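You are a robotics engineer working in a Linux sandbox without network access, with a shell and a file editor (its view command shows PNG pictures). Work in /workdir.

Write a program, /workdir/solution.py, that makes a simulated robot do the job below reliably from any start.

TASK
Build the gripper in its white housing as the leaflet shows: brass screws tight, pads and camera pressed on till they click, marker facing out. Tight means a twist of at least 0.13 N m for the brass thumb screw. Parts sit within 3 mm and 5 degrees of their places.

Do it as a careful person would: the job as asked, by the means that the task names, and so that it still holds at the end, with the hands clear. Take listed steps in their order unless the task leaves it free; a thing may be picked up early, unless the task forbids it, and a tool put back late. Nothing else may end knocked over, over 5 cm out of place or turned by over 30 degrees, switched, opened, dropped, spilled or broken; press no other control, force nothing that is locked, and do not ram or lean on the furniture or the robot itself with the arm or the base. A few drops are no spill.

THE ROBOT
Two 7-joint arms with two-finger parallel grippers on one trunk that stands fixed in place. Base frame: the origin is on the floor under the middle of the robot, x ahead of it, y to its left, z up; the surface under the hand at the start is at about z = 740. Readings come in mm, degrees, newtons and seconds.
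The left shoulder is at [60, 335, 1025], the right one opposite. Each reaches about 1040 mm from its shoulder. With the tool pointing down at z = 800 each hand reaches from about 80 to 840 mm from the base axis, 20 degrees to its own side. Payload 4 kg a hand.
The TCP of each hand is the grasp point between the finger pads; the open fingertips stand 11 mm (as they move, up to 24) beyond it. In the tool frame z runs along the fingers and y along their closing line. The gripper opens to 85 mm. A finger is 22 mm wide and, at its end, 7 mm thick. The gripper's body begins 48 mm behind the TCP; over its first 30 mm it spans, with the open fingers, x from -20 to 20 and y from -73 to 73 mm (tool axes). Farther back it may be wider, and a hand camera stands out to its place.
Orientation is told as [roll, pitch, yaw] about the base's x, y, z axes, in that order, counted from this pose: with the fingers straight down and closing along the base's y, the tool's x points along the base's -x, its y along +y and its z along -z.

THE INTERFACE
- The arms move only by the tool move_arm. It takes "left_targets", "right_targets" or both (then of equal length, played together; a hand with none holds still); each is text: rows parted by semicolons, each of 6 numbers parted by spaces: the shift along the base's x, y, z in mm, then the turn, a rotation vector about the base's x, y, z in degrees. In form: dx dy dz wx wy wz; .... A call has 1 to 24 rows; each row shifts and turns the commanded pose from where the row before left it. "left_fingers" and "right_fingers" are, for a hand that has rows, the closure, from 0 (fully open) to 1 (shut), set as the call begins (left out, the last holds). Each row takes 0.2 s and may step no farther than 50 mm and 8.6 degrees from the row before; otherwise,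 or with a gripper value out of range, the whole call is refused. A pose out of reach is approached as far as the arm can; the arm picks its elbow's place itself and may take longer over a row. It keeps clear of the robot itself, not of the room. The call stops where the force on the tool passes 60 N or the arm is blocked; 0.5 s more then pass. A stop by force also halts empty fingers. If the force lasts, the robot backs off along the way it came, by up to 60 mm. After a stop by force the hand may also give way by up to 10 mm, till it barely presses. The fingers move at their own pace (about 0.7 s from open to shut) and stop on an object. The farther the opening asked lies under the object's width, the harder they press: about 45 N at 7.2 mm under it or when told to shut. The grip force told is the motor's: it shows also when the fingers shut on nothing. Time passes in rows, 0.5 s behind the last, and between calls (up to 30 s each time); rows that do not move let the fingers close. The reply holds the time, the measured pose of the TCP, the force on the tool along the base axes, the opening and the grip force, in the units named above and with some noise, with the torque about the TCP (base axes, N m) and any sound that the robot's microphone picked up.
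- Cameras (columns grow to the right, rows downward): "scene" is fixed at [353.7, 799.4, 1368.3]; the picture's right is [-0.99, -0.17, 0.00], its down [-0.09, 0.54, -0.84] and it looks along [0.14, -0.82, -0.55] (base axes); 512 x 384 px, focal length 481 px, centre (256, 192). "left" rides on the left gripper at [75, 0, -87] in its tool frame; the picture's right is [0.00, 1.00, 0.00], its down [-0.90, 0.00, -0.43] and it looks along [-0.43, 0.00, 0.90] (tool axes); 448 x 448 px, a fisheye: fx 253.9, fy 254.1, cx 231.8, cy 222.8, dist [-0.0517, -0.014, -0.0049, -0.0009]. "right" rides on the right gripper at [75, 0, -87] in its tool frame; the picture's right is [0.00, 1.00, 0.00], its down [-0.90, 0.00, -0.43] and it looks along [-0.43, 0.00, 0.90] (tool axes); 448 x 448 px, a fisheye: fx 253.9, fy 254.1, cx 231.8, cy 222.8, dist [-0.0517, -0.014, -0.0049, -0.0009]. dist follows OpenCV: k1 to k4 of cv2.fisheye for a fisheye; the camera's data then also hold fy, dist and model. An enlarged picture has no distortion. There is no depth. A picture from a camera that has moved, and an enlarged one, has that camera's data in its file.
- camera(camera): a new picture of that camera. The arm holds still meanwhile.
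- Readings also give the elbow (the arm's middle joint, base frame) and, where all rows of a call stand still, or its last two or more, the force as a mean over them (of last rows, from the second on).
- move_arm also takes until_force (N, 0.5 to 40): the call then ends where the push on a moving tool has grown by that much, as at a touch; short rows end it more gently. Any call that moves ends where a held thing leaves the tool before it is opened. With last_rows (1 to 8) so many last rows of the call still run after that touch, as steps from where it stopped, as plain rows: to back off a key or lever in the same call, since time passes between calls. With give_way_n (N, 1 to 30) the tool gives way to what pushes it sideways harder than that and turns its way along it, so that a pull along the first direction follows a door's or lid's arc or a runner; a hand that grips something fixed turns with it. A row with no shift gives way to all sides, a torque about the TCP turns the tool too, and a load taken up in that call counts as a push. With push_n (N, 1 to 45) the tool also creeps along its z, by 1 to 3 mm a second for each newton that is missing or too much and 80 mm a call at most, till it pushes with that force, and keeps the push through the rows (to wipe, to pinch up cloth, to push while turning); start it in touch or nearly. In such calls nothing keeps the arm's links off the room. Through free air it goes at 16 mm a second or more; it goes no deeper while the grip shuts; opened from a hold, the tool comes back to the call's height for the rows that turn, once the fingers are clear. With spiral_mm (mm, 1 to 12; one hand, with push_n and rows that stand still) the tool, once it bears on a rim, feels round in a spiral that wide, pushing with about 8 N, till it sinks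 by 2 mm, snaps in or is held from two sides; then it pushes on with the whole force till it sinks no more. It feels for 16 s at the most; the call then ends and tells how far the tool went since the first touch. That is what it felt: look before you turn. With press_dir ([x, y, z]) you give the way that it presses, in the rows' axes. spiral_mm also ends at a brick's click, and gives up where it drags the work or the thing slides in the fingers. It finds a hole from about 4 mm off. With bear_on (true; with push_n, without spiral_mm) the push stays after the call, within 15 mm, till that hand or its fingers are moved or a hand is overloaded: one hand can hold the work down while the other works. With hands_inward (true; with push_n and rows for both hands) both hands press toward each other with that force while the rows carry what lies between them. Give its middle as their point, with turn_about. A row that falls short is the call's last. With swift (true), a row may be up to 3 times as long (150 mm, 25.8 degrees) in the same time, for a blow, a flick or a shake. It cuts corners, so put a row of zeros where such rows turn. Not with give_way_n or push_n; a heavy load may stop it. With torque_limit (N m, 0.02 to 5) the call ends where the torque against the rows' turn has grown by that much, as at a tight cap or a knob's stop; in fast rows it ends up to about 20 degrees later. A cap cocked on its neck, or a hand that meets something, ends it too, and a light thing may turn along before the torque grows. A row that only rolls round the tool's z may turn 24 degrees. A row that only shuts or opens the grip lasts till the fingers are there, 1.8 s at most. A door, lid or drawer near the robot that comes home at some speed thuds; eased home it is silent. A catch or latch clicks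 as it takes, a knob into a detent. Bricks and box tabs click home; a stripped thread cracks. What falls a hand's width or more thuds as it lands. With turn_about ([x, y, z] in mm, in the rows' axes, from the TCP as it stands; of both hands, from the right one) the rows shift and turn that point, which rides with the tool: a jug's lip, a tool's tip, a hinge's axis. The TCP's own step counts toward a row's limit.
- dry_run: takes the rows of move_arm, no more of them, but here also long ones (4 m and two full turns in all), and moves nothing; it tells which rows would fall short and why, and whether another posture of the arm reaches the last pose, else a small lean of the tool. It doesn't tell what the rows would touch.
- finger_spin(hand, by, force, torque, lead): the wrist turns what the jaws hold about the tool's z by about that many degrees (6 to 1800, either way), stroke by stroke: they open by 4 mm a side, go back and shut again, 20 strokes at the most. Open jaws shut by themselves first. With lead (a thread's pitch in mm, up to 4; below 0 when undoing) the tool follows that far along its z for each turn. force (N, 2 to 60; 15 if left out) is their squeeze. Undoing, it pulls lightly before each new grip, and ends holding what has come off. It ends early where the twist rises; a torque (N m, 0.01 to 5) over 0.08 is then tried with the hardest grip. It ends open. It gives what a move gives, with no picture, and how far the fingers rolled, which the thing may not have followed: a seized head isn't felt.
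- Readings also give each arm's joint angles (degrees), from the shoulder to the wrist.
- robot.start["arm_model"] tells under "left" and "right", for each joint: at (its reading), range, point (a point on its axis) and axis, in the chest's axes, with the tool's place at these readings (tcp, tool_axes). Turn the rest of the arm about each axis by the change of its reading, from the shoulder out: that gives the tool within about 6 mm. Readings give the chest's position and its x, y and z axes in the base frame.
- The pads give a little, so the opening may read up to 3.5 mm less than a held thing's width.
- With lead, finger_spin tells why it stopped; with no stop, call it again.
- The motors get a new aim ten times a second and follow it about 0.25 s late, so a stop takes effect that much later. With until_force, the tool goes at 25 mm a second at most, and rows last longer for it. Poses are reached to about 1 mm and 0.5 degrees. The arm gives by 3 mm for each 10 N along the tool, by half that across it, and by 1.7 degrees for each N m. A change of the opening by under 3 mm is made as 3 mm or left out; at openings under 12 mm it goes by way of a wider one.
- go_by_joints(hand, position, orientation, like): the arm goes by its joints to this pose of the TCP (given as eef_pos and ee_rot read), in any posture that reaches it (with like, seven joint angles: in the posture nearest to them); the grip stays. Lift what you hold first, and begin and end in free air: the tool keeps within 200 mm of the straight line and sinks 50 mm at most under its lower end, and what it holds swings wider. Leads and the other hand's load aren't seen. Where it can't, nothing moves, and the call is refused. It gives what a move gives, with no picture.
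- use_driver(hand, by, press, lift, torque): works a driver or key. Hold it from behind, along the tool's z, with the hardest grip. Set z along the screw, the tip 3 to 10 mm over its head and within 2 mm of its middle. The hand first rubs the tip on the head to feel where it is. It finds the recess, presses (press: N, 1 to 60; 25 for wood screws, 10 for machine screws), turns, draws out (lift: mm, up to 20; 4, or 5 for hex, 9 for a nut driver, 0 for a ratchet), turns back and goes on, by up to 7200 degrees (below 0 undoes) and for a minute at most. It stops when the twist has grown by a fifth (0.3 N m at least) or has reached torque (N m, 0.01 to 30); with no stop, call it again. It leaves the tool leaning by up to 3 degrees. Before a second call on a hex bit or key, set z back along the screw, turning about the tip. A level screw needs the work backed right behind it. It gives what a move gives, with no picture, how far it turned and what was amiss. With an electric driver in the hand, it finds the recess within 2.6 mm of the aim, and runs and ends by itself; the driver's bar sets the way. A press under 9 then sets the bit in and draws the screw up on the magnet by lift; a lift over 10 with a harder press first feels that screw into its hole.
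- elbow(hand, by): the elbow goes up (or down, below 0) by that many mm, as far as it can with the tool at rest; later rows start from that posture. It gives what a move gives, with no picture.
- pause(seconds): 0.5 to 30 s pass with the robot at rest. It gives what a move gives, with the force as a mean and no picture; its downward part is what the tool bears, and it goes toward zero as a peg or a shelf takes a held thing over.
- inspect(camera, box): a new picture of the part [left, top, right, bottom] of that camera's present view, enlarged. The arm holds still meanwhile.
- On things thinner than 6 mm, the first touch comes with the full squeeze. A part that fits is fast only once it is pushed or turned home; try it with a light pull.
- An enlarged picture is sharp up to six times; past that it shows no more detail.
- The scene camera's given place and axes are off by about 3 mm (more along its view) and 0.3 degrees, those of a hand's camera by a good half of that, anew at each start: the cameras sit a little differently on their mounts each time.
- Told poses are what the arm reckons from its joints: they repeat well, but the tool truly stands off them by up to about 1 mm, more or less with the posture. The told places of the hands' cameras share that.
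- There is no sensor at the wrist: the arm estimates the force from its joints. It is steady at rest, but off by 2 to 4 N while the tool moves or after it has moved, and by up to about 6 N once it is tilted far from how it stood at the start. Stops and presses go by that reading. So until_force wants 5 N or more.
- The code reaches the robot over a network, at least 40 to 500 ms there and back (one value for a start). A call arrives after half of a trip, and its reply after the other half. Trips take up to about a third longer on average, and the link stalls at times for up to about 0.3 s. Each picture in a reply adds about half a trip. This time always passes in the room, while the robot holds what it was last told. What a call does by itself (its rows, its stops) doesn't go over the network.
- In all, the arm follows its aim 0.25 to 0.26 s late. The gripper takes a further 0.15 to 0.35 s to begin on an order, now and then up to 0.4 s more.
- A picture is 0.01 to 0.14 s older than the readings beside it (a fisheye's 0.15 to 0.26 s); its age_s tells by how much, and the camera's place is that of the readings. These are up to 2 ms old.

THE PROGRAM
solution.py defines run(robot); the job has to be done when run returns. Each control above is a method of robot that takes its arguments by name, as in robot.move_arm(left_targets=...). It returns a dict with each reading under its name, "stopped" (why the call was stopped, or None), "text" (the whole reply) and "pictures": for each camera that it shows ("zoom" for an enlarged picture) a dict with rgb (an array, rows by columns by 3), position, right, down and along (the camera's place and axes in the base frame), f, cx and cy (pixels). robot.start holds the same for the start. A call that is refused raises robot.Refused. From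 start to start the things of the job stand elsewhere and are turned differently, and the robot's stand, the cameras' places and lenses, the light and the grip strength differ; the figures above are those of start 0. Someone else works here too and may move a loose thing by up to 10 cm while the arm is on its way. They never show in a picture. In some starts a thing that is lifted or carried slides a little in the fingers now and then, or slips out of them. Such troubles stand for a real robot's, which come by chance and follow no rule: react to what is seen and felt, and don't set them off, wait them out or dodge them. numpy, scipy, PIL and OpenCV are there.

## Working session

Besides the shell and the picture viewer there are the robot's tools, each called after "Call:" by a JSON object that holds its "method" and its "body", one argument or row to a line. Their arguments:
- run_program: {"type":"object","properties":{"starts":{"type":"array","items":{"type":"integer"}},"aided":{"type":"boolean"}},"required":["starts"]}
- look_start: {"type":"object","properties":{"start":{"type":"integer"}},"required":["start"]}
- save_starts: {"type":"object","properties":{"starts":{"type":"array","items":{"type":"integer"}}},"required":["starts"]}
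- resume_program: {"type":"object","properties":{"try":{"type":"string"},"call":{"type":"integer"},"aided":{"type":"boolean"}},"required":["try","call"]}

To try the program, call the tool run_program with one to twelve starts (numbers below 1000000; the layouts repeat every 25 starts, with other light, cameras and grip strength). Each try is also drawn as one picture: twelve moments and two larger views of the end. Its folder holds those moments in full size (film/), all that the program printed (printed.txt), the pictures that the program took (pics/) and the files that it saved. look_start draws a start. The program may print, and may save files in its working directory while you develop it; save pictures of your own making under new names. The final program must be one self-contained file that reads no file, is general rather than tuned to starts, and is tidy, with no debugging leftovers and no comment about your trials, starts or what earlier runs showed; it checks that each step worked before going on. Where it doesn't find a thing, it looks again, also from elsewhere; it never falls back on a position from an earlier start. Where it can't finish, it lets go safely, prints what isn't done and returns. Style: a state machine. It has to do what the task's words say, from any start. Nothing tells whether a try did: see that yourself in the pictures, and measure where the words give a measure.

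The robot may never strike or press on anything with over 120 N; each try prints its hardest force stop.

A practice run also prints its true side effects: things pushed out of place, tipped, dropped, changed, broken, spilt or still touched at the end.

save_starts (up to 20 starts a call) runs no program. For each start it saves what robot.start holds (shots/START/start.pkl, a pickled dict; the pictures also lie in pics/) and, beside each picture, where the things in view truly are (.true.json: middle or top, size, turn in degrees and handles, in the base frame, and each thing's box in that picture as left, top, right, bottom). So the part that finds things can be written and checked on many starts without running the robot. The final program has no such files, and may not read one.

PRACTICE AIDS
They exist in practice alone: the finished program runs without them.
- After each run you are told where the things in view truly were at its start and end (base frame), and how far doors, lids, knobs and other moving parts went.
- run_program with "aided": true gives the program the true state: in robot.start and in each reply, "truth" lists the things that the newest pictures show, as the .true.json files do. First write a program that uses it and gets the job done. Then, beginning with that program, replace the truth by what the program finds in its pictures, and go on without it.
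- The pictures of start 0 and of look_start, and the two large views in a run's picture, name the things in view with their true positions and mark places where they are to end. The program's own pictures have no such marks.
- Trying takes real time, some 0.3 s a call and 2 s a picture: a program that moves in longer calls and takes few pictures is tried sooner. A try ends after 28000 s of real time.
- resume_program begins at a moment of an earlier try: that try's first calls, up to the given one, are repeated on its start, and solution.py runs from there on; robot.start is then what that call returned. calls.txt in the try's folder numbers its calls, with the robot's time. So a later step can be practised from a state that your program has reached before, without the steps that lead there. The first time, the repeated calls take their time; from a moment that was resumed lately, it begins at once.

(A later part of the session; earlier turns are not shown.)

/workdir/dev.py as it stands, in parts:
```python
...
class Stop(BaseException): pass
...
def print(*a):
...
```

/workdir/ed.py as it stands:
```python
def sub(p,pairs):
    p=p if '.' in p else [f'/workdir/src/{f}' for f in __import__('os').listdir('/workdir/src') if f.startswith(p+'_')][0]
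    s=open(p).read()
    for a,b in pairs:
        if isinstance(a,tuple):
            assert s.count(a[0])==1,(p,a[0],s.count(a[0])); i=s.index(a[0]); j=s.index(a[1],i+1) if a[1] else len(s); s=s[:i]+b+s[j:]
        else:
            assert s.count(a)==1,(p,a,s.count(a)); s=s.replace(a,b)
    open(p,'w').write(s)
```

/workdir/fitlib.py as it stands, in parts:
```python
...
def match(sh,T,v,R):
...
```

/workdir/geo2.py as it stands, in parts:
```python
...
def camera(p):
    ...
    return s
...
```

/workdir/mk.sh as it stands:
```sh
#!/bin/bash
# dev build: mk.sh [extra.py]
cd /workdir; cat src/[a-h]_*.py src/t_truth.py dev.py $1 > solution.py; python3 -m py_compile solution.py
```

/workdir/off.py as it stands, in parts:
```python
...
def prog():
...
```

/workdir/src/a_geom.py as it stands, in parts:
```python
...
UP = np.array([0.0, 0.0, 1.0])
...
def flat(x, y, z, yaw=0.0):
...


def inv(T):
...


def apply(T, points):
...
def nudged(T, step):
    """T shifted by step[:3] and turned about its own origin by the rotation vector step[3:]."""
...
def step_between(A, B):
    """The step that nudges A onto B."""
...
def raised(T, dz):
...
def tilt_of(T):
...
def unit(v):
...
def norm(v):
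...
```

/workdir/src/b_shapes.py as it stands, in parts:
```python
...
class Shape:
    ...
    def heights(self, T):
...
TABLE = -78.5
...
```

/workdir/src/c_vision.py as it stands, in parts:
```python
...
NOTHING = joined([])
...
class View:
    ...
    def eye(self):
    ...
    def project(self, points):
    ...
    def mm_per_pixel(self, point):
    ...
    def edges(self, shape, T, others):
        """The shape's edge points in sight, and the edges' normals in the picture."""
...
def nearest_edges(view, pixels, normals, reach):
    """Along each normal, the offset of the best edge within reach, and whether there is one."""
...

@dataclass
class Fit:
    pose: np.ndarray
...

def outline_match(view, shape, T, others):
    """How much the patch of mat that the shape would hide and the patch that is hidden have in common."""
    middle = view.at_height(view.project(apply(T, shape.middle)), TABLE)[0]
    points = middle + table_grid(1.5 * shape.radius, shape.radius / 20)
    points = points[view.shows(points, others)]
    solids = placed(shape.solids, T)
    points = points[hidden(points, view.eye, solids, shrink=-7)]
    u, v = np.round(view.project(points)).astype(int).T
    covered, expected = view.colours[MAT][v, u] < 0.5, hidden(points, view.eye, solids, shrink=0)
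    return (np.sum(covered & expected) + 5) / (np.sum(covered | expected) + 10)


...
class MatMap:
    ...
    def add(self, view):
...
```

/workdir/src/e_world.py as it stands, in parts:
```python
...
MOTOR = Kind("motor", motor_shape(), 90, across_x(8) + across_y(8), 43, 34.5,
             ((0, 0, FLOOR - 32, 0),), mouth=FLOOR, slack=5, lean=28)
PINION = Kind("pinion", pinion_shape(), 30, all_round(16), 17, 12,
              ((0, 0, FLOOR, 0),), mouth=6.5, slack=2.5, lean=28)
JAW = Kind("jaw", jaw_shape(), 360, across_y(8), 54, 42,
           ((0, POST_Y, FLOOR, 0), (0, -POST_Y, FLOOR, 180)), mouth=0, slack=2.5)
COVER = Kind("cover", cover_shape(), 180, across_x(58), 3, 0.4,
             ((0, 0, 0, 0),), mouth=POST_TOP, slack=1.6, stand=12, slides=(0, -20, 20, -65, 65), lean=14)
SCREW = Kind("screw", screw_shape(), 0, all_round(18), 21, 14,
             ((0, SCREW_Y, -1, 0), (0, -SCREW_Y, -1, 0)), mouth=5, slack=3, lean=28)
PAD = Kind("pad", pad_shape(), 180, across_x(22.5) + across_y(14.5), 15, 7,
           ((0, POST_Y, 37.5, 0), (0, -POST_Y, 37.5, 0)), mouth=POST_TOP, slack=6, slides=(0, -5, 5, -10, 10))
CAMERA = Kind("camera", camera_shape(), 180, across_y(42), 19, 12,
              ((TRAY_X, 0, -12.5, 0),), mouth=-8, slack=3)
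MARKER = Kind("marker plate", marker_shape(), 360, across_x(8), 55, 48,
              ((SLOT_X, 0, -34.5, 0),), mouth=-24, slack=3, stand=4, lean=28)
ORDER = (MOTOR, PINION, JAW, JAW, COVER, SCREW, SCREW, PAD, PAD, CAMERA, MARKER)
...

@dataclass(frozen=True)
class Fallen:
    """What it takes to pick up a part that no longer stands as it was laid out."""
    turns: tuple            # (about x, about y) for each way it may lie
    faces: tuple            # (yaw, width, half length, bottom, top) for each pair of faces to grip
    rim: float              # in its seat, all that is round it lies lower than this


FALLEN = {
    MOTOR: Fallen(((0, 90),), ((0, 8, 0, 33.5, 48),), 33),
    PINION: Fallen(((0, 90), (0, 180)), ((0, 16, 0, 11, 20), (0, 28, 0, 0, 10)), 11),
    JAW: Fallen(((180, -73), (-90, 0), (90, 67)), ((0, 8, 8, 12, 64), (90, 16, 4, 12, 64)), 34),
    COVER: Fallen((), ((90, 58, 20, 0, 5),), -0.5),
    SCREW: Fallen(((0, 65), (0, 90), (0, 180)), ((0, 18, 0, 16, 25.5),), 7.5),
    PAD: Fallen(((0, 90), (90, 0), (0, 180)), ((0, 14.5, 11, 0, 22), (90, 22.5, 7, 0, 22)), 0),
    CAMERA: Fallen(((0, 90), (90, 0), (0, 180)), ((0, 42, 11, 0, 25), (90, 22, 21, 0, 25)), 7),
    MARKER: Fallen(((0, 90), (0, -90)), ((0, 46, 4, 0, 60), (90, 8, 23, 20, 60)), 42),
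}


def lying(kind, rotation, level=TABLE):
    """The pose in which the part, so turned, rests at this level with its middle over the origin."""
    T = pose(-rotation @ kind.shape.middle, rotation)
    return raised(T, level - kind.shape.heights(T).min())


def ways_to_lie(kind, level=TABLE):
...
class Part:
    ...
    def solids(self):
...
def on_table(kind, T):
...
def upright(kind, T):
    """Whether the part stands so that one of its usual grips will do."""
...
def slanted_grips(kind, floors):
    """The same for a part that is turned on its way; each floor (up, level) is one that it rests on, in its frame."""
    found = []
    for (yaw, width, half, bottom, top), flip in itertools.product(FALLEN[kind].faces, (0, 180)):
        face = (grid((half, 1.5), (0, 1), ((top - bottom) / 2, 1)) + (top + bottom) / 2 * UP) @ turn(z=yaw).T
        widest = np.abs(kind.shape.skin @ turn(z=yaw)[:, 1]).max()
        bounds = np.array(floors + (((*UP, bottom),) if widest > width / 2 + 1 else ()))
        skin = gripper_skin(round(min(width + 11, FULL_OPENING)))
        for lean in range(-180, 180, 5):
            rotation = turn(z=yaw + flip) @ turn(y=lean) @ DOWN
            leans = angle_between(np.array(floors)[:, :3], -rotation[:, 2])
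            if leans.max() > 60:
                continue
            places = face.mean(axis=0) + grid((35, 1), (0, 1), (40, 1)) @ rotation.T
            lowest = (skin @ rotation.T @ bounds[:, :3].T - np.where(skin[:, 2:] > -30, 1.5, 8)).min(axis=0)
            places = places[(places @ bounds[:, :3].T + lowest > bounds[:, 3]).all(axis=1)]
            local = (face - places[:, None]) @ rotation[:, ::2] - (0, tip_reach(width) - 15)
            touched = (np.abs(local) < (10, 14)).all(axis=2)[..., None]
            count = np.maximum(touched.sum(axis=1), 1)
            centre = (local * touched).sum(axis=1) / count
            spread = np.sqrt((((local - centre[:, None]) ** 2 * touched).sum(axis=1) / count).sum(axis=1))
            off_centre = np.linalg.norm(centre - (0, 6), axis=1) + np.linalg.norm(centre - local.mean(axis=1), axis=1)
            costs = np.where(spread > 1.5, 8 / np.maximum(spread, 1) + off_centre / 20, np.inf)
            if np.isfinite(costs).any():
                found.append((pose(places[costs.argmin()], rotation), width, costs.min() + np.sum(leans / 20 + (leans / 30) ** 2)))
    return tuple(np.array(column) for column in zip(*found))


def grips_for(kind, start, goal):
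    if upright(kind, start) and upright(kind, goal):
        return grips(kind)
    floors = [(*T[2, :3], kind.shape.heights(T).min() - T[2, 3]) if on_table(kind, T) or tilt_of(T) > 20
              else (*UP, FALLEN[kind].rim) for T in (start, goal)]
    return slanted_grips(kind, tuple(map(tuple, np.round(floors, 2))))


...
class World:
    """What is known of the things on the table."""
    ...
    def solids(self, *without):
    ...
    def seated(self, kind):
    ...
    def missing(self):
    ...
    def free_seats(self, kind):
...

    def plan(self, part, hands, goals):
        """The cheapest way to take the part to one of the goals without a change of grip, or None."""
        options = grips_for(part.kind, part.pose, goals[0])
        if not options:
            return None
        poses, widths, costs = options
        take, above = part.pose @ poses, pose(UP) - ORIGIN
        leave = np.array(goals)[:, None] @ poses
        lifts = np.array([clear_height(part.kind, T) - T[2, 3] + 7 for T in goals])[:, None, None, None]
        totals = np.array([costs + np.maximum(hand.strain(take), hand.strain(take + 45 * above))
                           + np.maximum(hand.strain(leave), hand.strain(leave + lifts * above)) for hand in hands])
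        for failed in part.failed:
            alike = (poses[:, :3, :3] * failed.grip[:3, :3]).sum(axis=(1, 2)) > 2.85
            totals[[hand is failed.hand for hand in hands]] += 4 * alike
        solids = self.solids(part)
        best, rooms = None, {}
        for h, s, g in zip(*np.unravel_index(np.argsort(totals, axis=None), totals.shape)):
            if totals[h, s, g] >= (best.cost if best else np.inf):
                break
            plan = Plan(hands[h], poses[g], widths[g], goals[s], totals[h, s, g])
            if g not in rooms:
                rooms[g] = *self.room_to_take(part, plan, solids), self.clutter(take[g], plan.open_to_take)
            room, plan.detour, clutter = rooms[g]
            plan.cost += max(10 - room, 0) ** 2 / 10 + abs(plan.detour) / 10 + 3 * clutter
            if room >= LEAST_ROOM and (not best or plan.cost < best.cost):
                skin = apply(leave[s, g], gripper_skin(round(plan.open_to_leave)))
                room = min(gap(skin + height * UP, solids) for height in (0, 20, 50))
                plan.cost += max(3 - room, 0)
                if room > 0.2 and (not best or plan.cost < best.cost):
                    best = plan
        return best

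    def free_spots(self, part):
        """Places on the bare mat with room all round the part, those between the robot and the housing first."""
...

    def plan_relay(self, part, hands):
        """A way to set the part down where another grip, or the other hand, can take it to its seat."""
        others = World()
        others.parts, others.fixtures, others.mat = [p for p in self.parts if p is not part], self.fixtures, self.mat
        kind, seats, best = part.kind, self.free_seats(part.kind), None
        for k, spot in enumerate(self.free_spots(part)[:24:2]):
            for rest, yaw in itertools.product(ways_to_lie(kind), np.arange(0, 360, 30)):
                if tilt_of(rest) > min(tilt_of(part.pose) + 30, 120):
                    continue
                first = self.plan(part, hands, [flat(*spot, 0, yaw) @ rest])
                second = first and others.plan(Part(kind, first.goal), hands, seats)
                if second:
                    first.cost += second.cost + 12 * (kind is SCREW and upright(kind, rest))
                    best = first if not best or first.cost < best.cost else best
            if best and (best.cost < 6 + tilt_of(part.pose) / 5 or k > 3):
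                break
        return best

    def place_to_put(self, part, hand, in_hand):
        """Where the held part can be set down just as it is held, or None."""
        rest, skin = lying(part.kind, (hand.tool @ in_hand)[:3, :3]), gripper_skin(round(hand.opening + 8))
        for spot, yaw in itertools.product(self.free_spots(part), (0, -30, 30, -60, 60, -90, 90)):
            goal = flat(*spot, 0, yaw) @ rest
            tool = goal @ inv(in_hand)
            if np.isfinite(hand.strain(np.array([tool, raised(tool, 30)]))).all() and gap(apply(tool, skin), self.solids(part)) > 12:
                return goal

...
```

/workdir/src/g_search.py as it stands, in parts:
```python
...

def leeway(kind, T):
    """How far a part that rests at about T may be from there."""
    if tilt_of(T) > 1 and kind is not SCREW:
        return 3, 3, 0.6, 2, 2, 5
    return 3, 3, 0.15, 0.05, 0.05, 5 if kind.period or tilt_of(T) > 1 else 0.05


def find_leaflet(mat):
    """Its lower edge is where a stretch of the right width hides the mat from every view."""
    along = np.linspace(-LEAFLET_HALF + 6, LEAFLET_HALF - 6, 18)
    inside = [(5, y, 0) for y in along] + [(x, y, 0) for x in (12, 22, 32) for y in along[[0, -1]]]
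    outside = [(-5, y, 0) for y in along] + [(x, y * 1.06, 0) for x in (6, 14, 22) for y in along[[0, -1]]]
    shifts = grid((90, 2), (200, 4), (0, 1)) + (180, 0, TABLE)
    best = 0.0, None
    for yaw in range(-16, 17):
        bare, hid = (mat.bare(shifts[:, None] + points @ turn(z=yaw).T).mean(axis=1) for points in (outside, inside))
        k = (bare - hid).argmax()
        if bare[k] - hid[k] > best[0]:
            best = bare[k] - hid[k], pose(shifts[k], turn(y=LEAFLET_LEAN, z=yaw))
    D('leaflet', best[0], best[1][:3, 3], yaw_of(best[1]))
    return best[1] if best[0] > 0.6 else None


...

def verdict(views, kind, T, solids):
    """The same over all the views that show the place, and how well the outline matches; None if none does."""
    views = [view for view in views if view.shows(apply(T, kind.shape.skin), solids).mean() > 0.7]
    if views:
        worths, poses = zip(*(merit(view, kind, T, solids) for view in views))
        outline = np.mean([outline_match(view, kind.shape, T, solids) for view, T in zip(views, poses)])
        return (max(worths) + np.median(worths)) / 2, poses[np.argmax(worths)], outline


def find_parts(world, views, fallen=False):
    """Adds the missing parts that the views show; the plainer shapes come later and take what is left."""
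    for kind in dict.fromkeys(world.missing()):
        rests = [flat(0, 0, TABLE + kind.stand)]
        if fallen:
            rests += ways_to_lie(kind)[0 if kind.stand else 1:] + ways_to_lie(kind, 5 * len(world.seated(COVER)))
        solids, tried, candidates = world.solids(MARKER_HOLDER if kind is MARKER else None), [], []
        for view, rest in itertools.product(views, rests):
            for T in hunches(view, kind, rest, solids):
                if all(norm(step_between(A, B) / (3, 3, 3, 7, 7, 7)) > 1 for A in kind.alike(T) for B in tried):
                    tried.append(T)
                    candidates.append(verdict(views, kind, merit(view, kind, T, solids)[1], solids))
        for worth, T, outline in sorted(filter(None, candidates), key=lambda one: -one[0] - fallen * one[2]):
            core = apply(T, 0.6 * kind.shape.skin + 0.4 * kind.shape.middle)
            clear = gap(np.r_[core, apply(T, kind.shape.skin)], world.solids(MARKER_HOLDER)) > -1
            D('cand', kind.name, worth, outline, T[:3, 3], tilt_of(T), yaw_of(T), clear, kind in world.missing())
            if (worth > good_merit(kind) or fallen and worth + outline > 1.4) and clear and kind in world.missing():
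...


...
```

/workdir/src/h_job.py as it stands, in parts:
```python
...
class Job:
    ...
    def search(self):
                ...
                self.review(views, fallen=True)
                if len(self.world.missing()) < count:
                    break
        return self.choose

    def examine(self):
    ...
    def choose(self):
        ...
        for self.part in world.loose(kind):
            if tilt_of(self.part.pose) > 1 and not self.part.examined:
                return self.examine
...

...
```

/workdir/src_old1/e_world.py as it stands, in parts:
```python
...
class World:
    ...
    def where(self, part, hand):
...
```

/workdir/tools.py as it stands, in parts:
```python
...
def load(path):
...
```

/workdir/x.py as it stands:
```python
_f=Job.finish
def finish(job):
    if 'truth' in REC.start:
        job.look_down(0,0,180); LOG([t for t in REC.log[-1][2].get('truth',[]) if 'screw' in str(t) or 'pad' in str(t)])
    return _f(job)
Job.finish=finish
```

View /workdir/my/m.png

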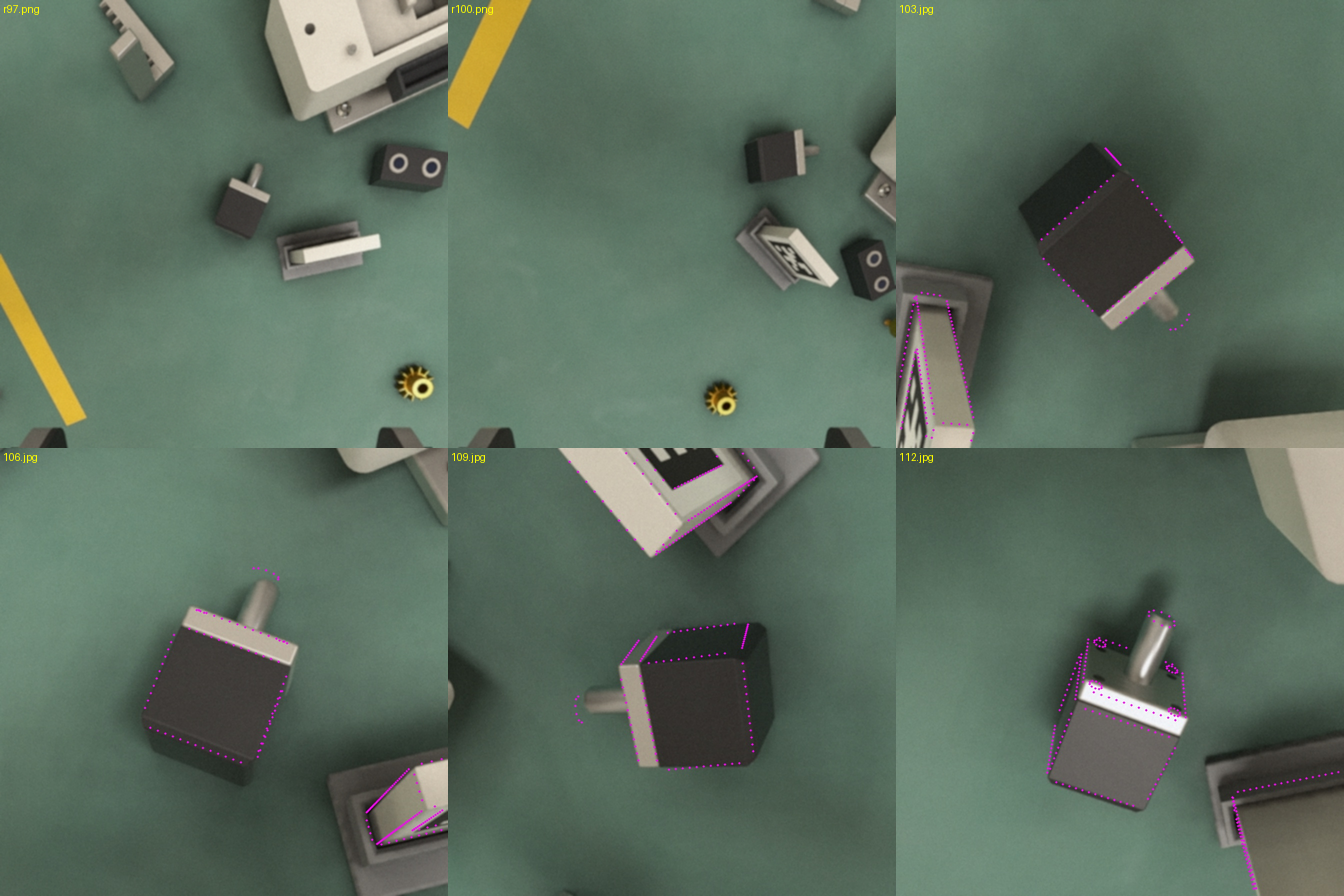

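```bash
cd /workdir; cp -r src src_old3; cat > t8.py <<'E'
import off,numpy as np
from scipy.spatial import ConvexHull
g=off.prog(); globals().update({k:v for k,v in g.items() if k[0]!='_' and k!='print'})
np.set_printoptions(precision=2,suppress=True,linewidth=170)
for k in dict.fromkeys(ORDER):
    s=k.shape; lo,hi=s.skin.min(0),s.skin.max(0)
    P=np.random.default_rng(0).uniform(lo,hi,(40000,3))
    ins=((s.solids[:,:,:3]@P.T-s.solids[:,:,3:]).max(1)<0).any(0); com=P[ins].mean(0)
    H=ConvexHull(s.skin); out={}
    for eq,simp in zip(H.equations,H.simplices):
        out.setdefault(tuple(np.round(eq,2)),[]).extend(simp)
    R=[]
    for eq,idx in out.items():
        n=np.array(eq[:3]); n/=norm(n); pts=s.skin[list(set(idx))]
        a=unit(np.cross(n,[.3,.5,.8])); b=np.cross(n,a); h=ConvexHull(np.c_[pts@a,pts@b])
        m=-(h.equations@[com@a,com@b,1]).max(); ht=(pts[0]-com)@n
        if m>0: R.append((round(np.degrees(np.arccos(-n[2])),1),tuple(-n.round(2)),round(np.degrees(np.arctan2(m,ht))),round(ht,1)))
    print(k.name,com); seen=set()
    for r in sorted(R):
        if k is JAW or round(r[0]) not in seen or k in(PAD,CAMERA): print('   tilt',r[0],'up',np.array(r[1]),'tip angle',r[2],'h',r[3])
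        seen.add(round(r[0]))
    print('   have',[(round(tilt_of(T)),T[2,:3]) for T in ways_to_lie(k)])
E
python3 t8.py; grep -n "fit(" src/*.py | cut -c1-170
```

```text
motor [ 0.12 -0.02 16.49]
   tilt 0.0 up [0. 0. 1.] tip angle 40 h 16.5
   tilt 90.0 up [-1. -0. -0.] tip angle 37 h 13.9
   tilt 132.8 up [-0.52  0.52 -0.68] tip angle 0 h 24.5
   tilt 180.0 up [-0.  0. -1.] tip angle 7 h 32.0
   have [(0, array([0., 0., 1.])), (90, array([-1.,  0.,  0.]))]
pinion [ 0.01 -0.02  7.54]
   tilt 0.0 up [-0. -0.  1.] tip angle 61 h 7.5
   tilt 90.0 up [-0.97 -0.26  0.  ] tip angle 10 h 13.5
   tilt 118.6 up [-0.85 -0.23 -0.48] tip angle 13 h 13.0
   tilt 180.0 up [ 0. -0. -1.] tip angle 31 h 13.0
   have [(0, array([0., 0., 1.])), (90, array([-1.,  0.,  0.])), (180, array([-0.,  0., -1.]))]
jaw [ -8.66 -11.23  19.43]
   tilt 0.0 up [0. 0. 1.] tip angle 33 h 19.4
   tilt 90.0 up [-0.92  0.39 -0.  ] tip angle 37 h 12.7
   tilt 90.0 up [-0. -1. -0.] tip angle 32 h 15.2
   tilt 106.8 up [ 0.96  0.   -0.29] tip angle 47 h 12.5
   tilt 134.6 up [ 0.    0.71 -0.7 ] tip angle 12 h 26.5
   have [(0, array([0., 0., 1.])), (107, array([ 0.96,  0.  , -0.29])), (90, array([-0., -1.,  0.])), (90, array([-0.92,  0.39,  0.  ]))]
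cover [ 0.27 -0.43  2.49]
   tilt 0.0 up [0. 0. 1.] tip angle 85 h 2.5
   tilt 90.0 up [-1.  0. -0.] tip angle 5 h 28.7
   tilt 180.0 up [-0.  0. -1.] tip angle 85 h 2.5
   have [(0, array([0., 0., 1.]))]
screw [ 0.01 -0.03 18.4 ]
   tilt 0.0 up [ 0. -0.  1.] tip angle 4 h 18.4
   tilt 67.0 up [-0.65 -0.65  0.39] tip angle 7 h 8.9
   tilt 90.0 up [-0.97 -0.26  0.  ] tip angle 15 h 8.6
   tilt 180.0 up [-0.  0. -1.] tip angle 51 h 6.9
   have [(0, array([0., 0., 1.])), (65, array([-0.91,  0.  ,  0.42])), (90, array([-1.,  0.,  0.])), (180, array([-0.,  0., -1.]))]
pad [ 0.08 -0.03 10.93]
   tilt 0.0 up [0. 0. 1.] tip angle 33 h 10.9
   tilt 90.0 up [-1.  0.  0.] tip angle 33 h 11.2
   tilt 90.0 up [-0. -1.  0.] tip angle 56 h 7.3
   tilt 90.0 up [-0.  1. -0.] tip angle 57 h 7.2
   tilt 90.0 up [1. 0. 0.] tip angle 33 h 11.3
   tilt 180.0 up [ 0.  0. -1.] tip angle 33 h 11.1
   have [(0, array([0., 0., 1.])), (90, array([-1.,  0.,  0.])), (90, array([0., 1., 0.])), (180, array([-0.,  0., -1.]))]
camera [ 0.08 -0.08 12.42]
   tilt 0.0 up [0. 0. 1.] tip angle 41 h 12.4
   tilt 90.0 up [-1.  0.  0.] tip angle 49 h 10.9
   tilt 90.0 up [-0. -1.  0.] tip angle 27 h 21.1
   tilt 90.0 up [-0.  1. -0.] tip angle 28 h 20.9
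   tilt 90.0 up [1. 0. 0.] tip angle 48 h 11.1
   tilt 180.0 up [ 0.  0. -1.] tip angle 41 h 12.6
   have [(0, array([0., 0., 1.])), (90, array([-1.,  0.,  0.])), (90, array([0., 1., 0.])), (180, array([-0.,  0., -1.]))]
marker plate [ 0.03 -0.09 29.8 ]
   tilt 0.0 up [0. 0. 1.] tip angle 8 h 29.8
   tilt 90.0 up [-1.  0.  0.] tip angle 80 h 4.0
   tilt 180.0 up [ 0.  0. -1.] tip angle 7 h 30.2
   have [(0, array([0., 0., 1.])), (90, array([-1.,  0.,  0.])), (90, array([1., 0., 0.]))]
src/c_vision.py:162:def fit(view, shape, start, prior, sigma, others=NOTHING, axes=np.eye(3), reach=1.5):
src/f_calib.py:19:        fits = [fit(view, HOUSING, T, T, (5, 5, 5, 0.5, 0.5, 3), reach=4)
src/f_calib.py:34:        T = fit(view, HOUSING, T, T, (5, 5, 5, 1, 1, 1), reach=3).pose
src/f_calib.py:35:        found = fit(view, HOUSING, T, T, (5, 5, 5, 1, 1, 1), reach=1)
src/g_search.py:62:    found = fit(view, kind.shape, T, T, leeway(kind, T), solids, reach=2.0)
src/h_job.py:24:    found = fit(view, kind.shape, T, T, leeway(kind, T), others, reach=1.0)
src/h_job.py:238:        found = fit(view, kind.shape, part.pose, part.pose, (1, 1, 0.15, 0.3, 0.3, 2), others, reach=1.2)
src/h_job.py:271:        found = max((fit(view, kind.shape, start, before, (0.02, 0.02, 3, 0.05, 0.05, spin), reach=0.8)
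src/h_job.py:275:        free = fit(view, kind.shape, T, before, (3, 0.4, 3, 0.4, 3, 0.6), axes=axes, reach=1.0)
src/h_job.py:289:        found = fit(view, shape, place, place, (0.7, 0.7, 0.1, 0.03, 0.03, 0.2), others, reach=1.2)
src/h_job.py:362:            high = fit(view, kind.shape, T, T, (1, 1, 1, 2, 2, 3), others, reach=1.2)
src/t_survey.py:11:    f=fit(v,hs,best[1],best[1],(5,5,5,.5,.5,3),reach=4); H=f.pose; D('housing',best[0],f.support,f.colour,H[:3,3],yaw_of(H),v.mat_tint)
```

```bash
cd /workdir; grep -n "\.colour\b\|colour_match" src/[a-h]*.py; python3 - <<'E'
from ed import sub
sub('c',[(("@dataclass\nclass Fit:","def outline_match"),'''class EdgeMatch:
    """A shape's edge points in one view, each with the nearest edge of the picture; stages run from 0 to 1."""

    def __init__(self, view, shape, T, others, reach, stage):
        scale = view.mm_per_pixel(T[:3, 3])
        self.view, self.finest = view, max(2.0, 0.25 / scale)
        self.reach = self.finest * max(reach / scale / self.finest, 1) ** (1 - stage)
        self.points, self.normals = view.edges(shape, T, others)
        self.usable = len(self.points) >= 8
        if self.usable:
            pixels = view.project(apply(T, self.points))
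            offsets, self.found = nearest_edges(view, pixels, self.normals, self.reach)
            self.targets = pixels + offsets[:, None] * self.normals
            self.noise = max(0.25, 0.04 / scale) * np.sqrt(max(len(self.points), 20) / 20)

    def misses(self, T):
        return ((self.targets - self.view.project(apply(T, self.points))) * self.normals).sum(axis=1)

    def hits(self, T):
        return self.found & (np.abs(self.misses(T)) < 0.4 * self.finest)

    def equations(self, T):
        """Weighted rows (how a step moves the point, how far it has to move)."""
        view, normals, miss = self.view, self.normals, self.misses(T)
        world = apply(T, self.points)
        local = apply(inv(view.camera), world)
        pull = np.c_[normals, -(normals * local[:, :2]).sum(axis=1) / local[:, 2]] * view.f / local[:, 2:]
        pull = pull @ view.camera[:3, :3].T
        weight = self.found / np.sqrt(1 + (3.5 * miss / self.reach) ** 2) / self.noise
        return np.c_[pull, np.radians(np.cross(world - T[:3, 3], pull)), miss] * weight[:, None]


@dataclass
class Fit:
    pose: np.ndarray
    support: float      # the share of the edge points in sight that lie on an edge of the picture
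    count: int          # how many are in sight


def fit(views, shape, start, prior, sigma, others=NOTHING, axes=np.eye(3), reach=1.5):
    """Lays the shape's edges on those of the pictures; sigma says how far, along axes, the pose may be from prior."""
    T = start
    stiffness = np.kron(np.eye(2), axes.T) / np.array(sigma, float)[:, None]
    for stage in np.linspace(0, 1, 5):
        matches = [match for view in views if (match := EdgeMatch(view, shape, T, others, reach, stage)).usable]
        if not matches:
            return Fit(start, 0.0, 0)
        for _ in range(4):
            rows = np.concatenate([match.equations(T) for match in matches]
                                  + [np.c_[stiffness, stiffness @ step_between(T, prior)]])
            T = nudged(T, np.linalg.lstsq(rows[:, :6], rows[:, 6], rcond=None)[0])
    hits = np.concatenate([match.hits(T) for match in matches])
    return Fit(T, float(hits.mean()), len(hits))


''')])
import re
for f in 'f_calib','g_search','h_job':
    s=open(f'src/{f}.py').read(); s=s.replace('fit(view,','fit([view],'); open(f'src/{f}.py','w').write(s)
sub('g',[(('def leeway','def find_leaflet'),'''def leeway(kind, T):
    """How far a part that rests at about T may be from there."""
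    return 3, 3, 0.15, 0.05, 0.05, 5 if kind.period or tilt_of(T) > 1 else 0.05


'''),
('''def find_parts(world''','''def leaning(views, kind, T, solids):
    """The verdict on the pose near T that fits all the views at once; a fallen part may lean on something."""
    for reach in (5, 2):
        T = fit(views, kind.shape, T, T, (4, 4, 4, 5, 5, 5), solids, reach=reach).pose
    return verdict(views, kind, raised(T, max(TABLE - kind.shape.heights(T).min(), 0)), solids, handicap=0.06)


def find_parts(world'''),
('def verdict(views, kind, T, solids):','def verdict(views, kind, T, solids, handicap=0.0):'),
('return (max(worths) + np.median(worths)) / 2, poses','return (max(worths) + np.median(worths)) / 2 - handicap, poses'),
('''        for worth, T, outline in sorted(filter(None, candidates), key=lambda one: -one[0] - fallen * one[2]):
''','''        ranked = functools.partial(sorted, key=lambda one: -one[0] - fallen * one[2])
        if fallen and len(views) > 2:
            candidates += [leaning(views, kind, T, solids) for _, T, _ in ranked(filter(None, candidates))[:3]]
        for worth, T, outline in ranked(filter(None, candidates)):
'''),
])
sub('e',[(('@dataclass(frozen=True)\nclass Fallen','def lying'),'''@dataclass(frozen=True)
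class Fallen:
    """What it takes to pick up a part that no longer stands as it was laid out."""
    turns: tuple            # (about x, about y) for each way it may lie
    faces: tuple            # (yaw, width, half length, bottom, top) for each pair of faces to grip


FALLEN = {
    MOTOR: Fallen(((0, 90),), ((0, 28, 13, 2, 30), (90, 28, 13, 2, 30))),
    PINION: Fallen(((0, 90), (0, 118.6), (0, 180)), ((0, 16, 0, 11, 20), (0, 28, 0, 0, 10))),
    JAW: Fallen(((180, -73), (-90, 0), (90, 67)), ((0, 8, 8, 12, 64), (90, 16, 4, 12, 64))),
    COVER: Fallen((), ((90, 58, 20, 0, 5),)),
    SCREW: Fallen(((0, 65), (0, 90)), ((0, 18, 0, 16, 25.5),)),
    PAD: Fallen(((0, 90), (90, 0), (0, 180)), ((0, 14.5, 11, 0, 22), (90, 22.5, 7, 0, 22))),
    CAMERA: Fallen(((0, 90), (90, 0), (0, 180)), ((0, 42, 11, 0, 25), (90, 22, 21, 0, 25))),
    MARKER: Fallen(((0, 90), (0, -90)), ((0, 46, 4, 0, 60), (90, 8, 23, 20, 60))),
}
# These go straight to their seats even when they have fallen; the height on them that the fingers must stay above.
UNSTEADY = {SCREW: 7.5, COVER: -0.5}


'''),
("np.where(skin[:, 2:] > -30, 1.5, 8)","np.where(skin[:, 2:] > -30, 1.5, 16)"),
('''    floors = [(*T[2, :3], kind.shape.heights(T).min() - T[2, 3]) if on_table(kind, T) or tilt_of(T) > 20
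              else (*UP, FALLEN[kind].rim) for T in (start, goal)]
''','''    if not on_table(kind, goal) and kind not in UNSTEADY:
        return ()
    floors = [(*T[2, :3], kind.shape.heights(T).min() - T[2, 3]) for T in (start, goal)]
    if not on_table(kind, goal):
        floors[1] = (*UP, UNSTEADY[kind])
'''),
('''    def plan(self, part, hands, goals):
        """The cheapest way to take the part to one of the goals without a change of grip, or None."""''','''    def plan(self, part, hands, goals, tolls=0.0):
        """The cheapest way to take the part to one of the goals without a change of grip, or None."""'''),
('''        for failed in part.failed:''','''        totals += np.reshape(tolls, (-1, 1))
        for failed in part.failed:'''),
('''                plan.cost += max(3 - room, 0)
                if room > 0.2 and (not best or plan.cost < best.cost):''','''                room -= 6 * on_table(part.kind, plan.goal)
                plan.cost += max(3 - room, 0)
                if room > 0.2 and (not best or plan.cost < best.cost):'''),
(('    def plan_relay','    def place_to_put'),'''    def plan_relay(self, part, hands):
        """A way to set the part down from where it gets to its seat: upright if possible, else lying better."""
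        others = World()
        others.parts, others.fixtures, others.mat = [p for p in self.parts if p is not part], self.fixtures, self.mat
        kind, spots = part.kind, self.free_spots(part)[:20:4]
        rests = [rest for rest in ways_to_lie(kind) if tilt_of(rest) < 120]
        if kind is SCREW and not upright(kind, part.pose):
            rests.pop(0)
        ends = [(self.free_seats(kind), 0.0)]
        for rest in rests if spots else ():
            goals = [flat(*spot, 0, yaw) @ rest for spot in spots for yaw in range(0, 360, 30)]
            onward = [[others.plan(Part(kind, goal), hands, *end) for end in ends[:2]] for goal in goals]
            tolls = [min((plan.cost for plan in plans if plan), default=np.inf) for plans in onward]
            if plan := self.plan(part, hands, goals, tolls):
                return plan
            ends.append((goals, tolls))

'''),
])
sub('h',[('''            if tilt_of(self.part.pose) > 1 and not self.part.examined:''','''            if (tilt_of(self.part.pose) > 1 or self.part.failed) and not self.part.examined:'''),
('''                if len(self.world.missing()) < count:
                    break
        return self.choose''','''                if len(self.world.missing()) < count:
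                    self.part = self.world.parts[-1]
                    return self.examine
        return self.choose'''),
])
E
./mk.sh x.py; (timeout 550 python3 t7.py 023_start3 mot pin jaw scr > my/a.txt 2>&1 & timeout 550 python3 t7.py 023_start3 pad cam mar > my/b.txt 2>&1; wait); cat my/a.txt my/b.txt
```

```text
src/c_vision.py:188:    return Fit(T, float(support), len(points), colour_match(view, shape, T, others))
src/c_vision.py:191:def colour_match(view, shape, T, others=NOTHING):
motor [-165.    0.] tilt 90 R89l0/0(12) R89r0/0(12) R0r30/59(12) R0l49/39(11) R0r50/39(11) R0l35/54(11) 135 s
pinion [-140.    0.] tilt 90 R89l0/0(16) R0l30/59(15) R0r30/59(15) R0r35/54(14) R0l35/54(13) R0l30/59(16) 213 s
pinion [-140.    0.] tilt 119 R89l8/19(18) R89r13/15(18) R89l13/15(18) R89l8/19(18) R89r13/15(18) R89l13/15(18) 199 s
pad [-140.    0.] tilt 90 R89l0/0(12) R0l30/59(12) R0r30/59(12) R0l49/39(11) R0r50/39(11) R0r39/50(11) 34 s
pad [-140.    0.] tilt 90 R0r39/50(11) R89l0/0(13) R89r0/0(13) R89l0/0(13) R0r40/50(11) R0r49/39(11) 47 s
pad [-140.    0.] tilt 180 - R89l34/55(26) R89r34/55(26) R89l50/40(21) R89r50/40(21) R89r40/50(22) 52 s
camera [-140.    0.] tilt 90 R89l0/0(12) R0l30/59(12) R0r30/59(12) R0l49/39(11) R0l40/50(11) R0r39/50(11) 26 s
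camera [-140.    0.] tilt 90 R0r44/45(11) R89l0/0(12) R89r0/0(12) R89l0/0(12) R0r45/45(11) R0l44/45(11) 62 s
camera [-140.    0.] tilt 180 - R89l45/45(21) R89r34/55(24) R89r50/40(21) R89r50/40(21) R89r40/50(22) 51 s
marker plate [-140.    0.] tilt 90 R89l0/0(14) R0l30/59(12) R0l44/45(12) R0r44/45(12) R0r45/45(12) R0l30/59(12) 23 s
marker plate [-140.    0.] tilt 90 R0r44/45(12) R0r44/45(12) R0l30/59(12) R89l0/0(14) R0l30/59(12) R0l44/45(12) 28 s
```

```bash
cd /workdir; python3 - <<'E'
from ed import sub
sub('e',[('''        rests = [rest for rest in ways_to_lie(kind) if tilt_of(rest) < 120]
        if kind is SCREW and not upright(kind, part.pose):
            rests.pop(0)
''','''        rests = ways_to_lie(kind)[1 if kind is SCREW and not upright(kind, part.pose) else 0:]
'''),('for end in ends[:2]]','for end in ends]')])
E
cat > x2.py <<'E'
RESUME=('024_start2',100,'examine'); CANDS=True
_c=Job.choose
def choose(job):
    if job.world.seated(MOTOR): raise Stop()
    return _c(job)
Job.choose=choose
E
./mk.sh x2.py; python3 -c "
import pickle;S=pickle.load(open('runs/024_start2/snaps.pkl','rb'));print({k:[a for a,b in v] for k,v in S.items()})"
```

```text
{0: ['prepare'], 43: ['survey'], 80: ['choose', 'approach'], 83: ['grasp'], 90: ['carry'], 92: ['recover'], 94: ['search'], 100: ['choose', 'examine'], 112: ['choose', 'give_up'], 116: ['finish']}
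```

Call:
{"method": "resume_program", "body": {
  "try": "024_start2",
  "call": 100,
  "aided": true
}}

```text
start 2: the program ran to its end; ended at 371 s after 86 calls; force stops 0; side effects: none; picture: runs/025_start2/film.png
truly, at the start (base frame, mm): gripper motor middle [527.0, 137.0, 764.0], turned -32.0 degrees; brass pinion middle [381.0, 38.0, 750.0], turned -151.0 degrees; toothed jaw middle [682.0, 143.0, 773.0], turned -162.0 degrees; toothed jaw middle [733.0, -92.0, 773.0], turned -74.0 degrees; gripper cover middle [705.0, -236.0, 754.0], turned -93.0 degrees; marker plate middle [504.0, 70.0, 774.0], turned -101.0 degrees; finger pad middle [499.0, -125.0, 751.0], turned 85.0 degrees; finger pad middle [542.0, -290.0, 751.0], turned 17.0 degrees; brass thumb screw middle [511.0, -58.0, 753.0], turned 169.0 degrees; brass thumb screw middle [714.0, 50.0, 753.0], turned -41.0 degrees; wrist camera middle [532.0, -2.0, 753.0], turned 60.0 degrees; cover screw holder middle [585.0, -200.0, 747.0], turned -90.0 degrees; marker plate holder middle [504.0, 70.0, 747.0], turned -101.0 degrees; cover rest middle [705.0, -236.0, 746.0], turned -93.0 degrees; white home button middle [505.0, 355.0, 747.0], turned -90.0 degrees; black ring light middle [469.0, -487.0, 747.0], turned -90.0 degrees
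truly, at the end (base frame, mm): gripper motor middle [425.0, 130.0, 754.0], turned -120.0 degrees; brass pinion middle [381.0, 38.0, 750.0], turned -151.0 degrees; toothed jaw middle [682.0, 143.0, 773.0], turned -162.0 degrees; toothed jaw middle [733.0, -92.0, 773.0], turned -74.0 degrees; gripper cover middle [705.0, -236.0, 754.0], turned -93.0 degrees; marker plate middle [504.0, 70.0, 774.0], turned -101.0 degrees; finger pad middle [499.0, -125.0, 751.0], turned 85.0 degrees; finger pad middle [542.0, -290.0, 751.0], turned 17.0 degrees; brass thumb screw middle [511.0, -58.0, 753.0], turned 169.0 degrees; brass thumb screw middle [714.0, 50.0, 753.0], turned -41.0 degrees; wrist camera middle [532.0, -2.0, 753.0], turned 60.0 degrees; black ring light middle [469.0, -487.0, 747.0], turned -90.0 degrees; blue camera body middle [367.0, -610.0, 761.0], turned -80.0 degrees; camera lens middle [365.0, -683.0, 758.0], turned -90.0 degrees; glass window middle [610.0, -480.0, 747.0], turned -90.0 degrees; white diffuser ring middle [610.0, -580.0, 747.0], turned -90.0 degrees
(134) the left hand can't reach its goal
(136) the left hand can't reach its goal
(138) the left hand can't reach its goal
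(140) the left hand can't reach its goal
(142) the left hand can't reach its goal
(144) the left hand can't reach its goal
(146) the left hand can't reach its goal
(148) the left hand can't reach its goal
(150) the left hand can't reach its goal
(152) the left hand can't reach its goal
(154) the left hand can't reach its goal
(156) the left hand can't reach its goal
(158) the left hand can't reach its goal
(160) the left hand can't reach its goal
(162) the left hand can't reach its goal
(164) the left hand can't reach its goal
(166) the left hand can't reach its goal
(168) the left hand can't reach its goal
(170) the left hand can't reach its goal
(172) the left hand can't reach its goal
(174) the left hand can't reach its goal
(176) the left hand can't reach its goal
(178) the left hand can't reach its goal
(180) the left hand can't reach its goal
(182) the left hand can't reach its goal
(182) not done: motor, pinion, jaw, jaw, cover, screw, screw, pad, pad, camera, marker plate
(186) the left hand can't reach its goal
(186) real 138 s, cpu 35 s
```

```bash
cd /workdir; grep -v "^(1[4-8]" runs/025_start2/log.txt | cut -c1-420 | head -50; python3 - <<'E'
import pickle
S,L,b=pickle.load(open('runs/025_start2/rec.pkl','rb'))
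for n in range(129,138):
    nm,k,r=L[n-1-b]; print(n,nm,r.get('left_eef_pos'),r.get('left_ee_rot'),r.get('left_joint angles'),r.get('left_elbow'))
print(L[134-1-b][1])
print([ (j['range']) for j in pickle.load(open('runs/024_start2/rec.pkl','rb'))[0]['arm_model']['left']['joints']])
E
```

```text
(112) cand motor 0.66 0.77 [-74.39 145.85 -64.78] 90.01 70.25 True True
(112) cand motor 0.65 0.78 [-73.89 145.3  -64.33] 90.64 104.66 False False
(112) cand motor 0.66 0.76 [-74.49 145.93 -64.61] 89.99 -5.47 False False
(112) cand motor 0.64 0.78 [-73.91 145.3  -64.36] 90.56 101.55 False False
(112) cand motor 0.63 0.78 [-73.92 145.3  -64.35] 90.55 103.61 False False
(112) cand motor 0.64 0.77 [-74.5  146.67 -64.71] 90.02 142.5 False False
(112) cand motor 0.44 0.77 [-62.52 133.61 -78.4 ] 0.06 44.23 False False
(112) world pin -234,59 | jaw 117,-100 | jaw 39,163 | cov 90,-216 | scr 99,70 | scr -104,-38 | pad -116,-104 | pad -73,-269 | cam -82,19 | mar -111,91 | mot -74,146 (off 18) tilt 90 missing []
(112) plan motor right 20.51 0.0 [-177.88  171.    -64.5 ] -120.0 lean 70.0
(116) sight 1.0 0.49 77 [ 0.14  0.16 -0.11 -0.   -0.   -1.93]
(119) sight 0.81 0.88 65 [ 0.17 -0.76  0.06  0.02  0.01  1.83]
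(123) gripped 28.1 32.3 0.91 45 [ 0.61 -0.47  0.06 -0.12  0.06 -0.45]
(127) in hand 0.6 45 [-0.12 -0.04] free 0.63 [-5.73  0.46  6.65 -0.24 -3.29  0.09]
   [134] move_a {'left_fingers': 0.0} [389.1, 190.6, 1058.8] [1.1, -0.7, -0.4] 84.7 left hand out of reach, approached as far as the arm can: row 21 (row 21: joint 6, 7 at its end (1 is at the shoulder); short by 8.0 mm and 4.0 degrees)
(134) !! the left hand can't reach its goal
   [136] move_a {} [388.7, 191.9, 1066.1] [1.3, -0.6, 0.0] 84.7 left hand out of reach, approached as far as the arm can: row 2 (row 2: joint 6, 7 at its end (1 is at the shoulder); short by 9.0 mm and 0.0 degrees)
(136) !! the left hand can't reach its goal
   [138] move_a {} [387.9, 194.4, 1073.0] [1.5, -0.4, -1.2] 84.7 left hand out of reach, approached as far as the arm can: row 2 (row 2: joint 6, 7 at its end (1 is at the shoulder); short by 9.0 mm and 0.0 degrees)
(138) !! the left hand can't reach its goal
   [140] move_a {} [386.9, 196.1, 1080.1] [1.3, -0.6, -0.5] 84.7 left hand out of reach, approached as far as the arm can: row 2 (row 2: joint 6, 7 at its end (1 is at the shoulder); short by 9.0 mm and 0.0 degrees)
   [142] move_a {} [386.1, 197.4, 1087.0] [1.5, -0.3, -0.7] 84.7 left hand out of reach, approached as far as the arm can: row 2 (row 2: joint 6, 7 at its end (1 is at the shoulder); short by 9.0 mm and 0.0 degrees)
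   [144] move_a {} [385.6, 198.8, 1093.8] [0.9, -0.2, -0.7] 84.7 left hand out of reach, approached as far as the arm can: row 2 (row 2: joint 6, 7 at its end (1 is at the shoulder); short by 9.0 mm and 0.0 degrees)
   [146] move_a {} [385.4, 200.9, 1100.9] [0.7, 0.0, -0.9] 84.7 left hand out of reach, approached as far as the arm can: row 2 (row 2: joint 6, 7 at its end (1 is at the shoulder); short by 9.0 mm and 0.0 degrees)
   [148] move_a {} [384.5, 203.5, 1107.8] [1.7, -0.1, -1.0] 84.7 left hand out of reach, approached as far as the arm can: row 2 (row 2: joint 6, 7 at its end (1 is at the shoulder); short by 10.0 mm and 0.0 degrees)
   [150] move_a {} [383.2, 205.2, 1113.8] [1.1, 0.5, -0.8] 84.7 left hand out of reach, approached as far as the arm can: row 2 (row 2: joint 6, 7 at its end (1 is at the shoulder); short by 10.0 mm and 0.0 degrees)
   [152] move_a {} [383.0, 206.0, 1117.2] [0.9, 0.5, -1.2] 84.7 left hand out of reach, approached as far as the arm can: row 1 (row 1: joint 6, 7 at its end (1 is at the shoulder); short by 5.0 mm and 0.0 degrees)
   [154] move_a {} [382.7, 206.9, 1120.8] [1.0, 0.7, -1.4] 84.7 left hand out of reach, approached as far as the arm can: row 1 (row 1: joint 6, 7 at its end (1 is at the shoulder); short by 5.0 mm and 0.0 degrees)
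   [156] move_a {} [382.4, 207.9, 1123.5] [1.1, 0.4, -0.7] 84.7 left hand out of reach, approached as far as the arm can: row 1 (row 1: joint 6, 7 at its end (1 is at the shoulder); short by 5.0 mm and 0.0 degrees)
   [158] move_a {} [382.3, 208.9, 1126.6] [1.5, 0.9, -1.4] 84.7 left hand out of reach, approached as far as the arm can: row 1 (row 1: joint 6, 7 at its end (1 is at the shoulder); short by 5.0 mm and 0.0 degrees)
   [160] move_a {} [382.0, 209.9, 1130.0] [0.6, -0.7, -1.2] 84.7 left hand out of reach, approached as far as the arm can: row 1 (row 1: joint 6, 7 at its end (1 is at the shoulder); short by 5.0 mm and 0.0 degrees)
   [162] move_a {} [381.3, 211.1, 1133.6] [1.3, 1.0, -1.3] 84.7 left hand out of reach, approached as far as the arm can: row 1 (row 1: joint 6, 7 at its end (1 is at the shoulder); short by 5.0 mm and 0.0 degrees)
   [164] move_a {} [380.8, 211.8, 1136.6] [1.2, 0.6, -1.1] 84.7 left hand out of reach, approached as far as the arm can: row 1 (row 1: joint 6, 7 at its end (1 is at the shoulder); short by 5.0 mm and 0.0 degrees)
   [166] move_a {} [381.0, 212.8, 1140.1] [1.4, 0.0, -1.4] 84.7 left hand out of reach, approached as far as the arm can: row 1 (row 1: joint 6, 7 at its end (1 is at the shoulder); short by 5.0 mm and 0.0 degrees)
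   [168] move_a {} [380.3, 214.0, 1142.6] [1.3, 0.2, -0.2] 84.7 left hand out of reach, approached as far as the arm can: row 1 (row 1: joint 6, 7 at its end (1 is at the shoulder); short by 5.0 mm and 0.0 degrees)
   [170] move_a {} [380.1, 215.0, 1145.8] [1.3, -0.8, -0.5] 84.7 left hand out of reach, approached as far as the arm can: row 1 (row 1: joint 6, 7 at its end (1 is at the shoulder); short by 5.0 mm and 0.0 degrees)
   [172] move_a {} [379.8, 215.8, 1148.9] [1.2, -1.4, -0.1] 84.7 left hand out of reach, approached as far as the arm can: row 1 (row 1: joint 6, 7 at its end (1 is at the shoulder); short by 5.0 mm and 0.0 degrees)
   [174] move_a {} [379.5, 216.9, 1151.9] [1.9, -1.2, 0.2] 84.7 left hand out of reach, approached as far as the arm can: row 1 (row 1: joint 6, 7 at its end (1 is at the shoulder); short by 5.0 mm and 0.0 degrees)
   [176] move_a {} [379.1, 217.9, 1155.3] [1.8, -0.6, -0.7] 84.7 left hand out of reach, approached as far as the arm can: row 1 (row 1: joint 6, 7 at its end (1 is at the shoulder); short by 5.0 mm and 0.0 degrees)
   [178] move_a {} [378.8, 218.7, 1158.1] [1.6, 0.1, -0.9] 84.7 left hand out of reach, approached as far as the arm can: row 1 (row 1: joint 6, 7 at its end (1 is at the shoulder); short by 5.0 mm and 0.0 degrees)
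   [180] move_a {} [378.5, 220.0, 1161.5] [0.4, 0.0, -0.6] 84.7 left hand out of reach, approached as far as the arm can: row 1 (row 1: joint 6, 7 at its end (1 is at the shoulder); short by 5.0 mm and 0.0 degrees)
   [182] move_a {} [378.2, 220.8, 1165.0] [0.7, -0.4, -0.5] 84.7 left hand out of reach, approached as far as the arm can: row 1 (row 1: joint 6, 7 at its end (1 is at the shoulder); short by 5.0 mm and 0.0 degrees)
   [186] move_a {} [377.8, 222.2, 1167.3] [-0.1, -0.8, -1.2] 84.7 left hand out of reach, approached as far as the arm can: row 1 (row 1: joint 6, 7 at its end (1 is at the shoulder); short by 5.0 mm and 0.0 degrees)
129 move_arm [379.3, 469.7, 1060.1] [-0.1, 0.0, 90.0] [42.7, 15.1, 83.9, 99.4, 164.7, -79.3, -46.1] [152.9, 260.0, 1429.0]
130 move_arm [379.3, 469.7, 1060.1] [-0.1, 0.0, 90.0] [42.7, 15.1, 83.9, 99.4, 164.7, -79.3, -46.1] [152.9, 260.0, 1429.0]
131 pause [379.3, 469.7, 1060.1] [-0.1, 0.0, 90.0] [42.7, 15.1, 83.9, 99.4, 164.7, -79.3, -46.1] [152.9, 260.0, 1429.0]
132 move_arm [379.3, 469.7, 1060.1] [-0.1, 0.0, 90.0] [42.7, 15.1, 83.9, 99.4, 164.7, -79.3, -46.1] [152.9, 260.0, 1429.0]
133 move_arm [379.3, 469.7, 1060.1] [-0.1, 0.0, 90.0] [42.6, 15.1, 83.9, 99.4, 164.7, -79.3, -46.1] [152.9, 260.0, 1429.0]
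134 move_arm [389.1, 190.6, 1058.8] [15.6, 2.6, -127.6] [71.9, 62.6, 139.5, 111.2, 121.6, -117.4, -175.3] [192.1, -22.0, 1214.9]
135 pause [388.8, 190.4, 1059.2] [15.7, 2.5, -127.7] [71.9, 62.5, 139.5, 111.2, 121.6, -117.4, -175.2] [191.9, -21.1, 1216.0]
136 move_arm [388.7, 191.9, 1066.1] [16.0, 2.3, -127.7] [71.9, 61.5, 139.8, 110.5, 121.9, -117.7, -175.3] [190.9, -18.0, 1222.0]
137 pause [388.6, 191.9, 1066.1] [16.1, 2.3, -127.7] [71.9, 61.5, 139.8, 110.5, 121.9, -117.7, -175.3] [190.9, -18.0, 1222.0]
{'left_targets': '0.483 -13.663 -0.003 -0.417 -0.652 6.946; 0.483 -13.663 -0.003 -0.499 -0.606 6.944; 0.483 -13.663 -0.003 -0.581 -0.561 6.942; 0.483 -13.663 -0.003 -0.663 -0.515 6.938; 0.483 -13.663 -0.003 -0.745 -0.469 6.933; 0.483 -13.663 -0.003 -0.827 -0.424 6.927; 0.483 -13.663 -0.003 -0.908 -0.378 6.919; 0.483 -13.663 -0.003 -0.990 -0.333 6.910; 0.483 -13.663 -0.003 -1.071 -0.287 6.900; 0.483 -13.663 -0.003 -1.153 -0.242 6.889; 0.483 -13.663 -0.003 -1.234 -0.197 6.876; 0.483 -13.663 -0.003 -1.315 -0.152 6.862; 0.483 -13.663 -0.003 -1.396 -0.106 6.847; 0.483 -13.663 -0.003 -1.476 -0.061 6.831; 0.483 -13.663 -0.003 -1.557 -0.017 6.813; 0.483 -13.663 -0.003 -1.637 0.028 6.794; 0.483 -13.663 -0.003 -1.717 0.073 6.774; 0.483 -13.663 -0.003 -1.797 0.117 6.753; 0.483 -13.663 -0.003 -1.876 0.162 6.730; 0.483 -13.663 -0.003 -1.956 0.206 6.706; 0.483 -13.663 -0.003 -2.035 0.250 6.681; 0.483 -13.663 -0.003 -2.113 0.294 6.655; 0.483 -13.663 -0.003 -2.192 0.338 6.627; 0.483 -13.663 -0.003 -2.270 0.381 6.599', 'left_fingers': 0.0}Traceback (most recent call last):
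  File "<stdin>", line 6, in <module>
KeyError: 'joints'
```

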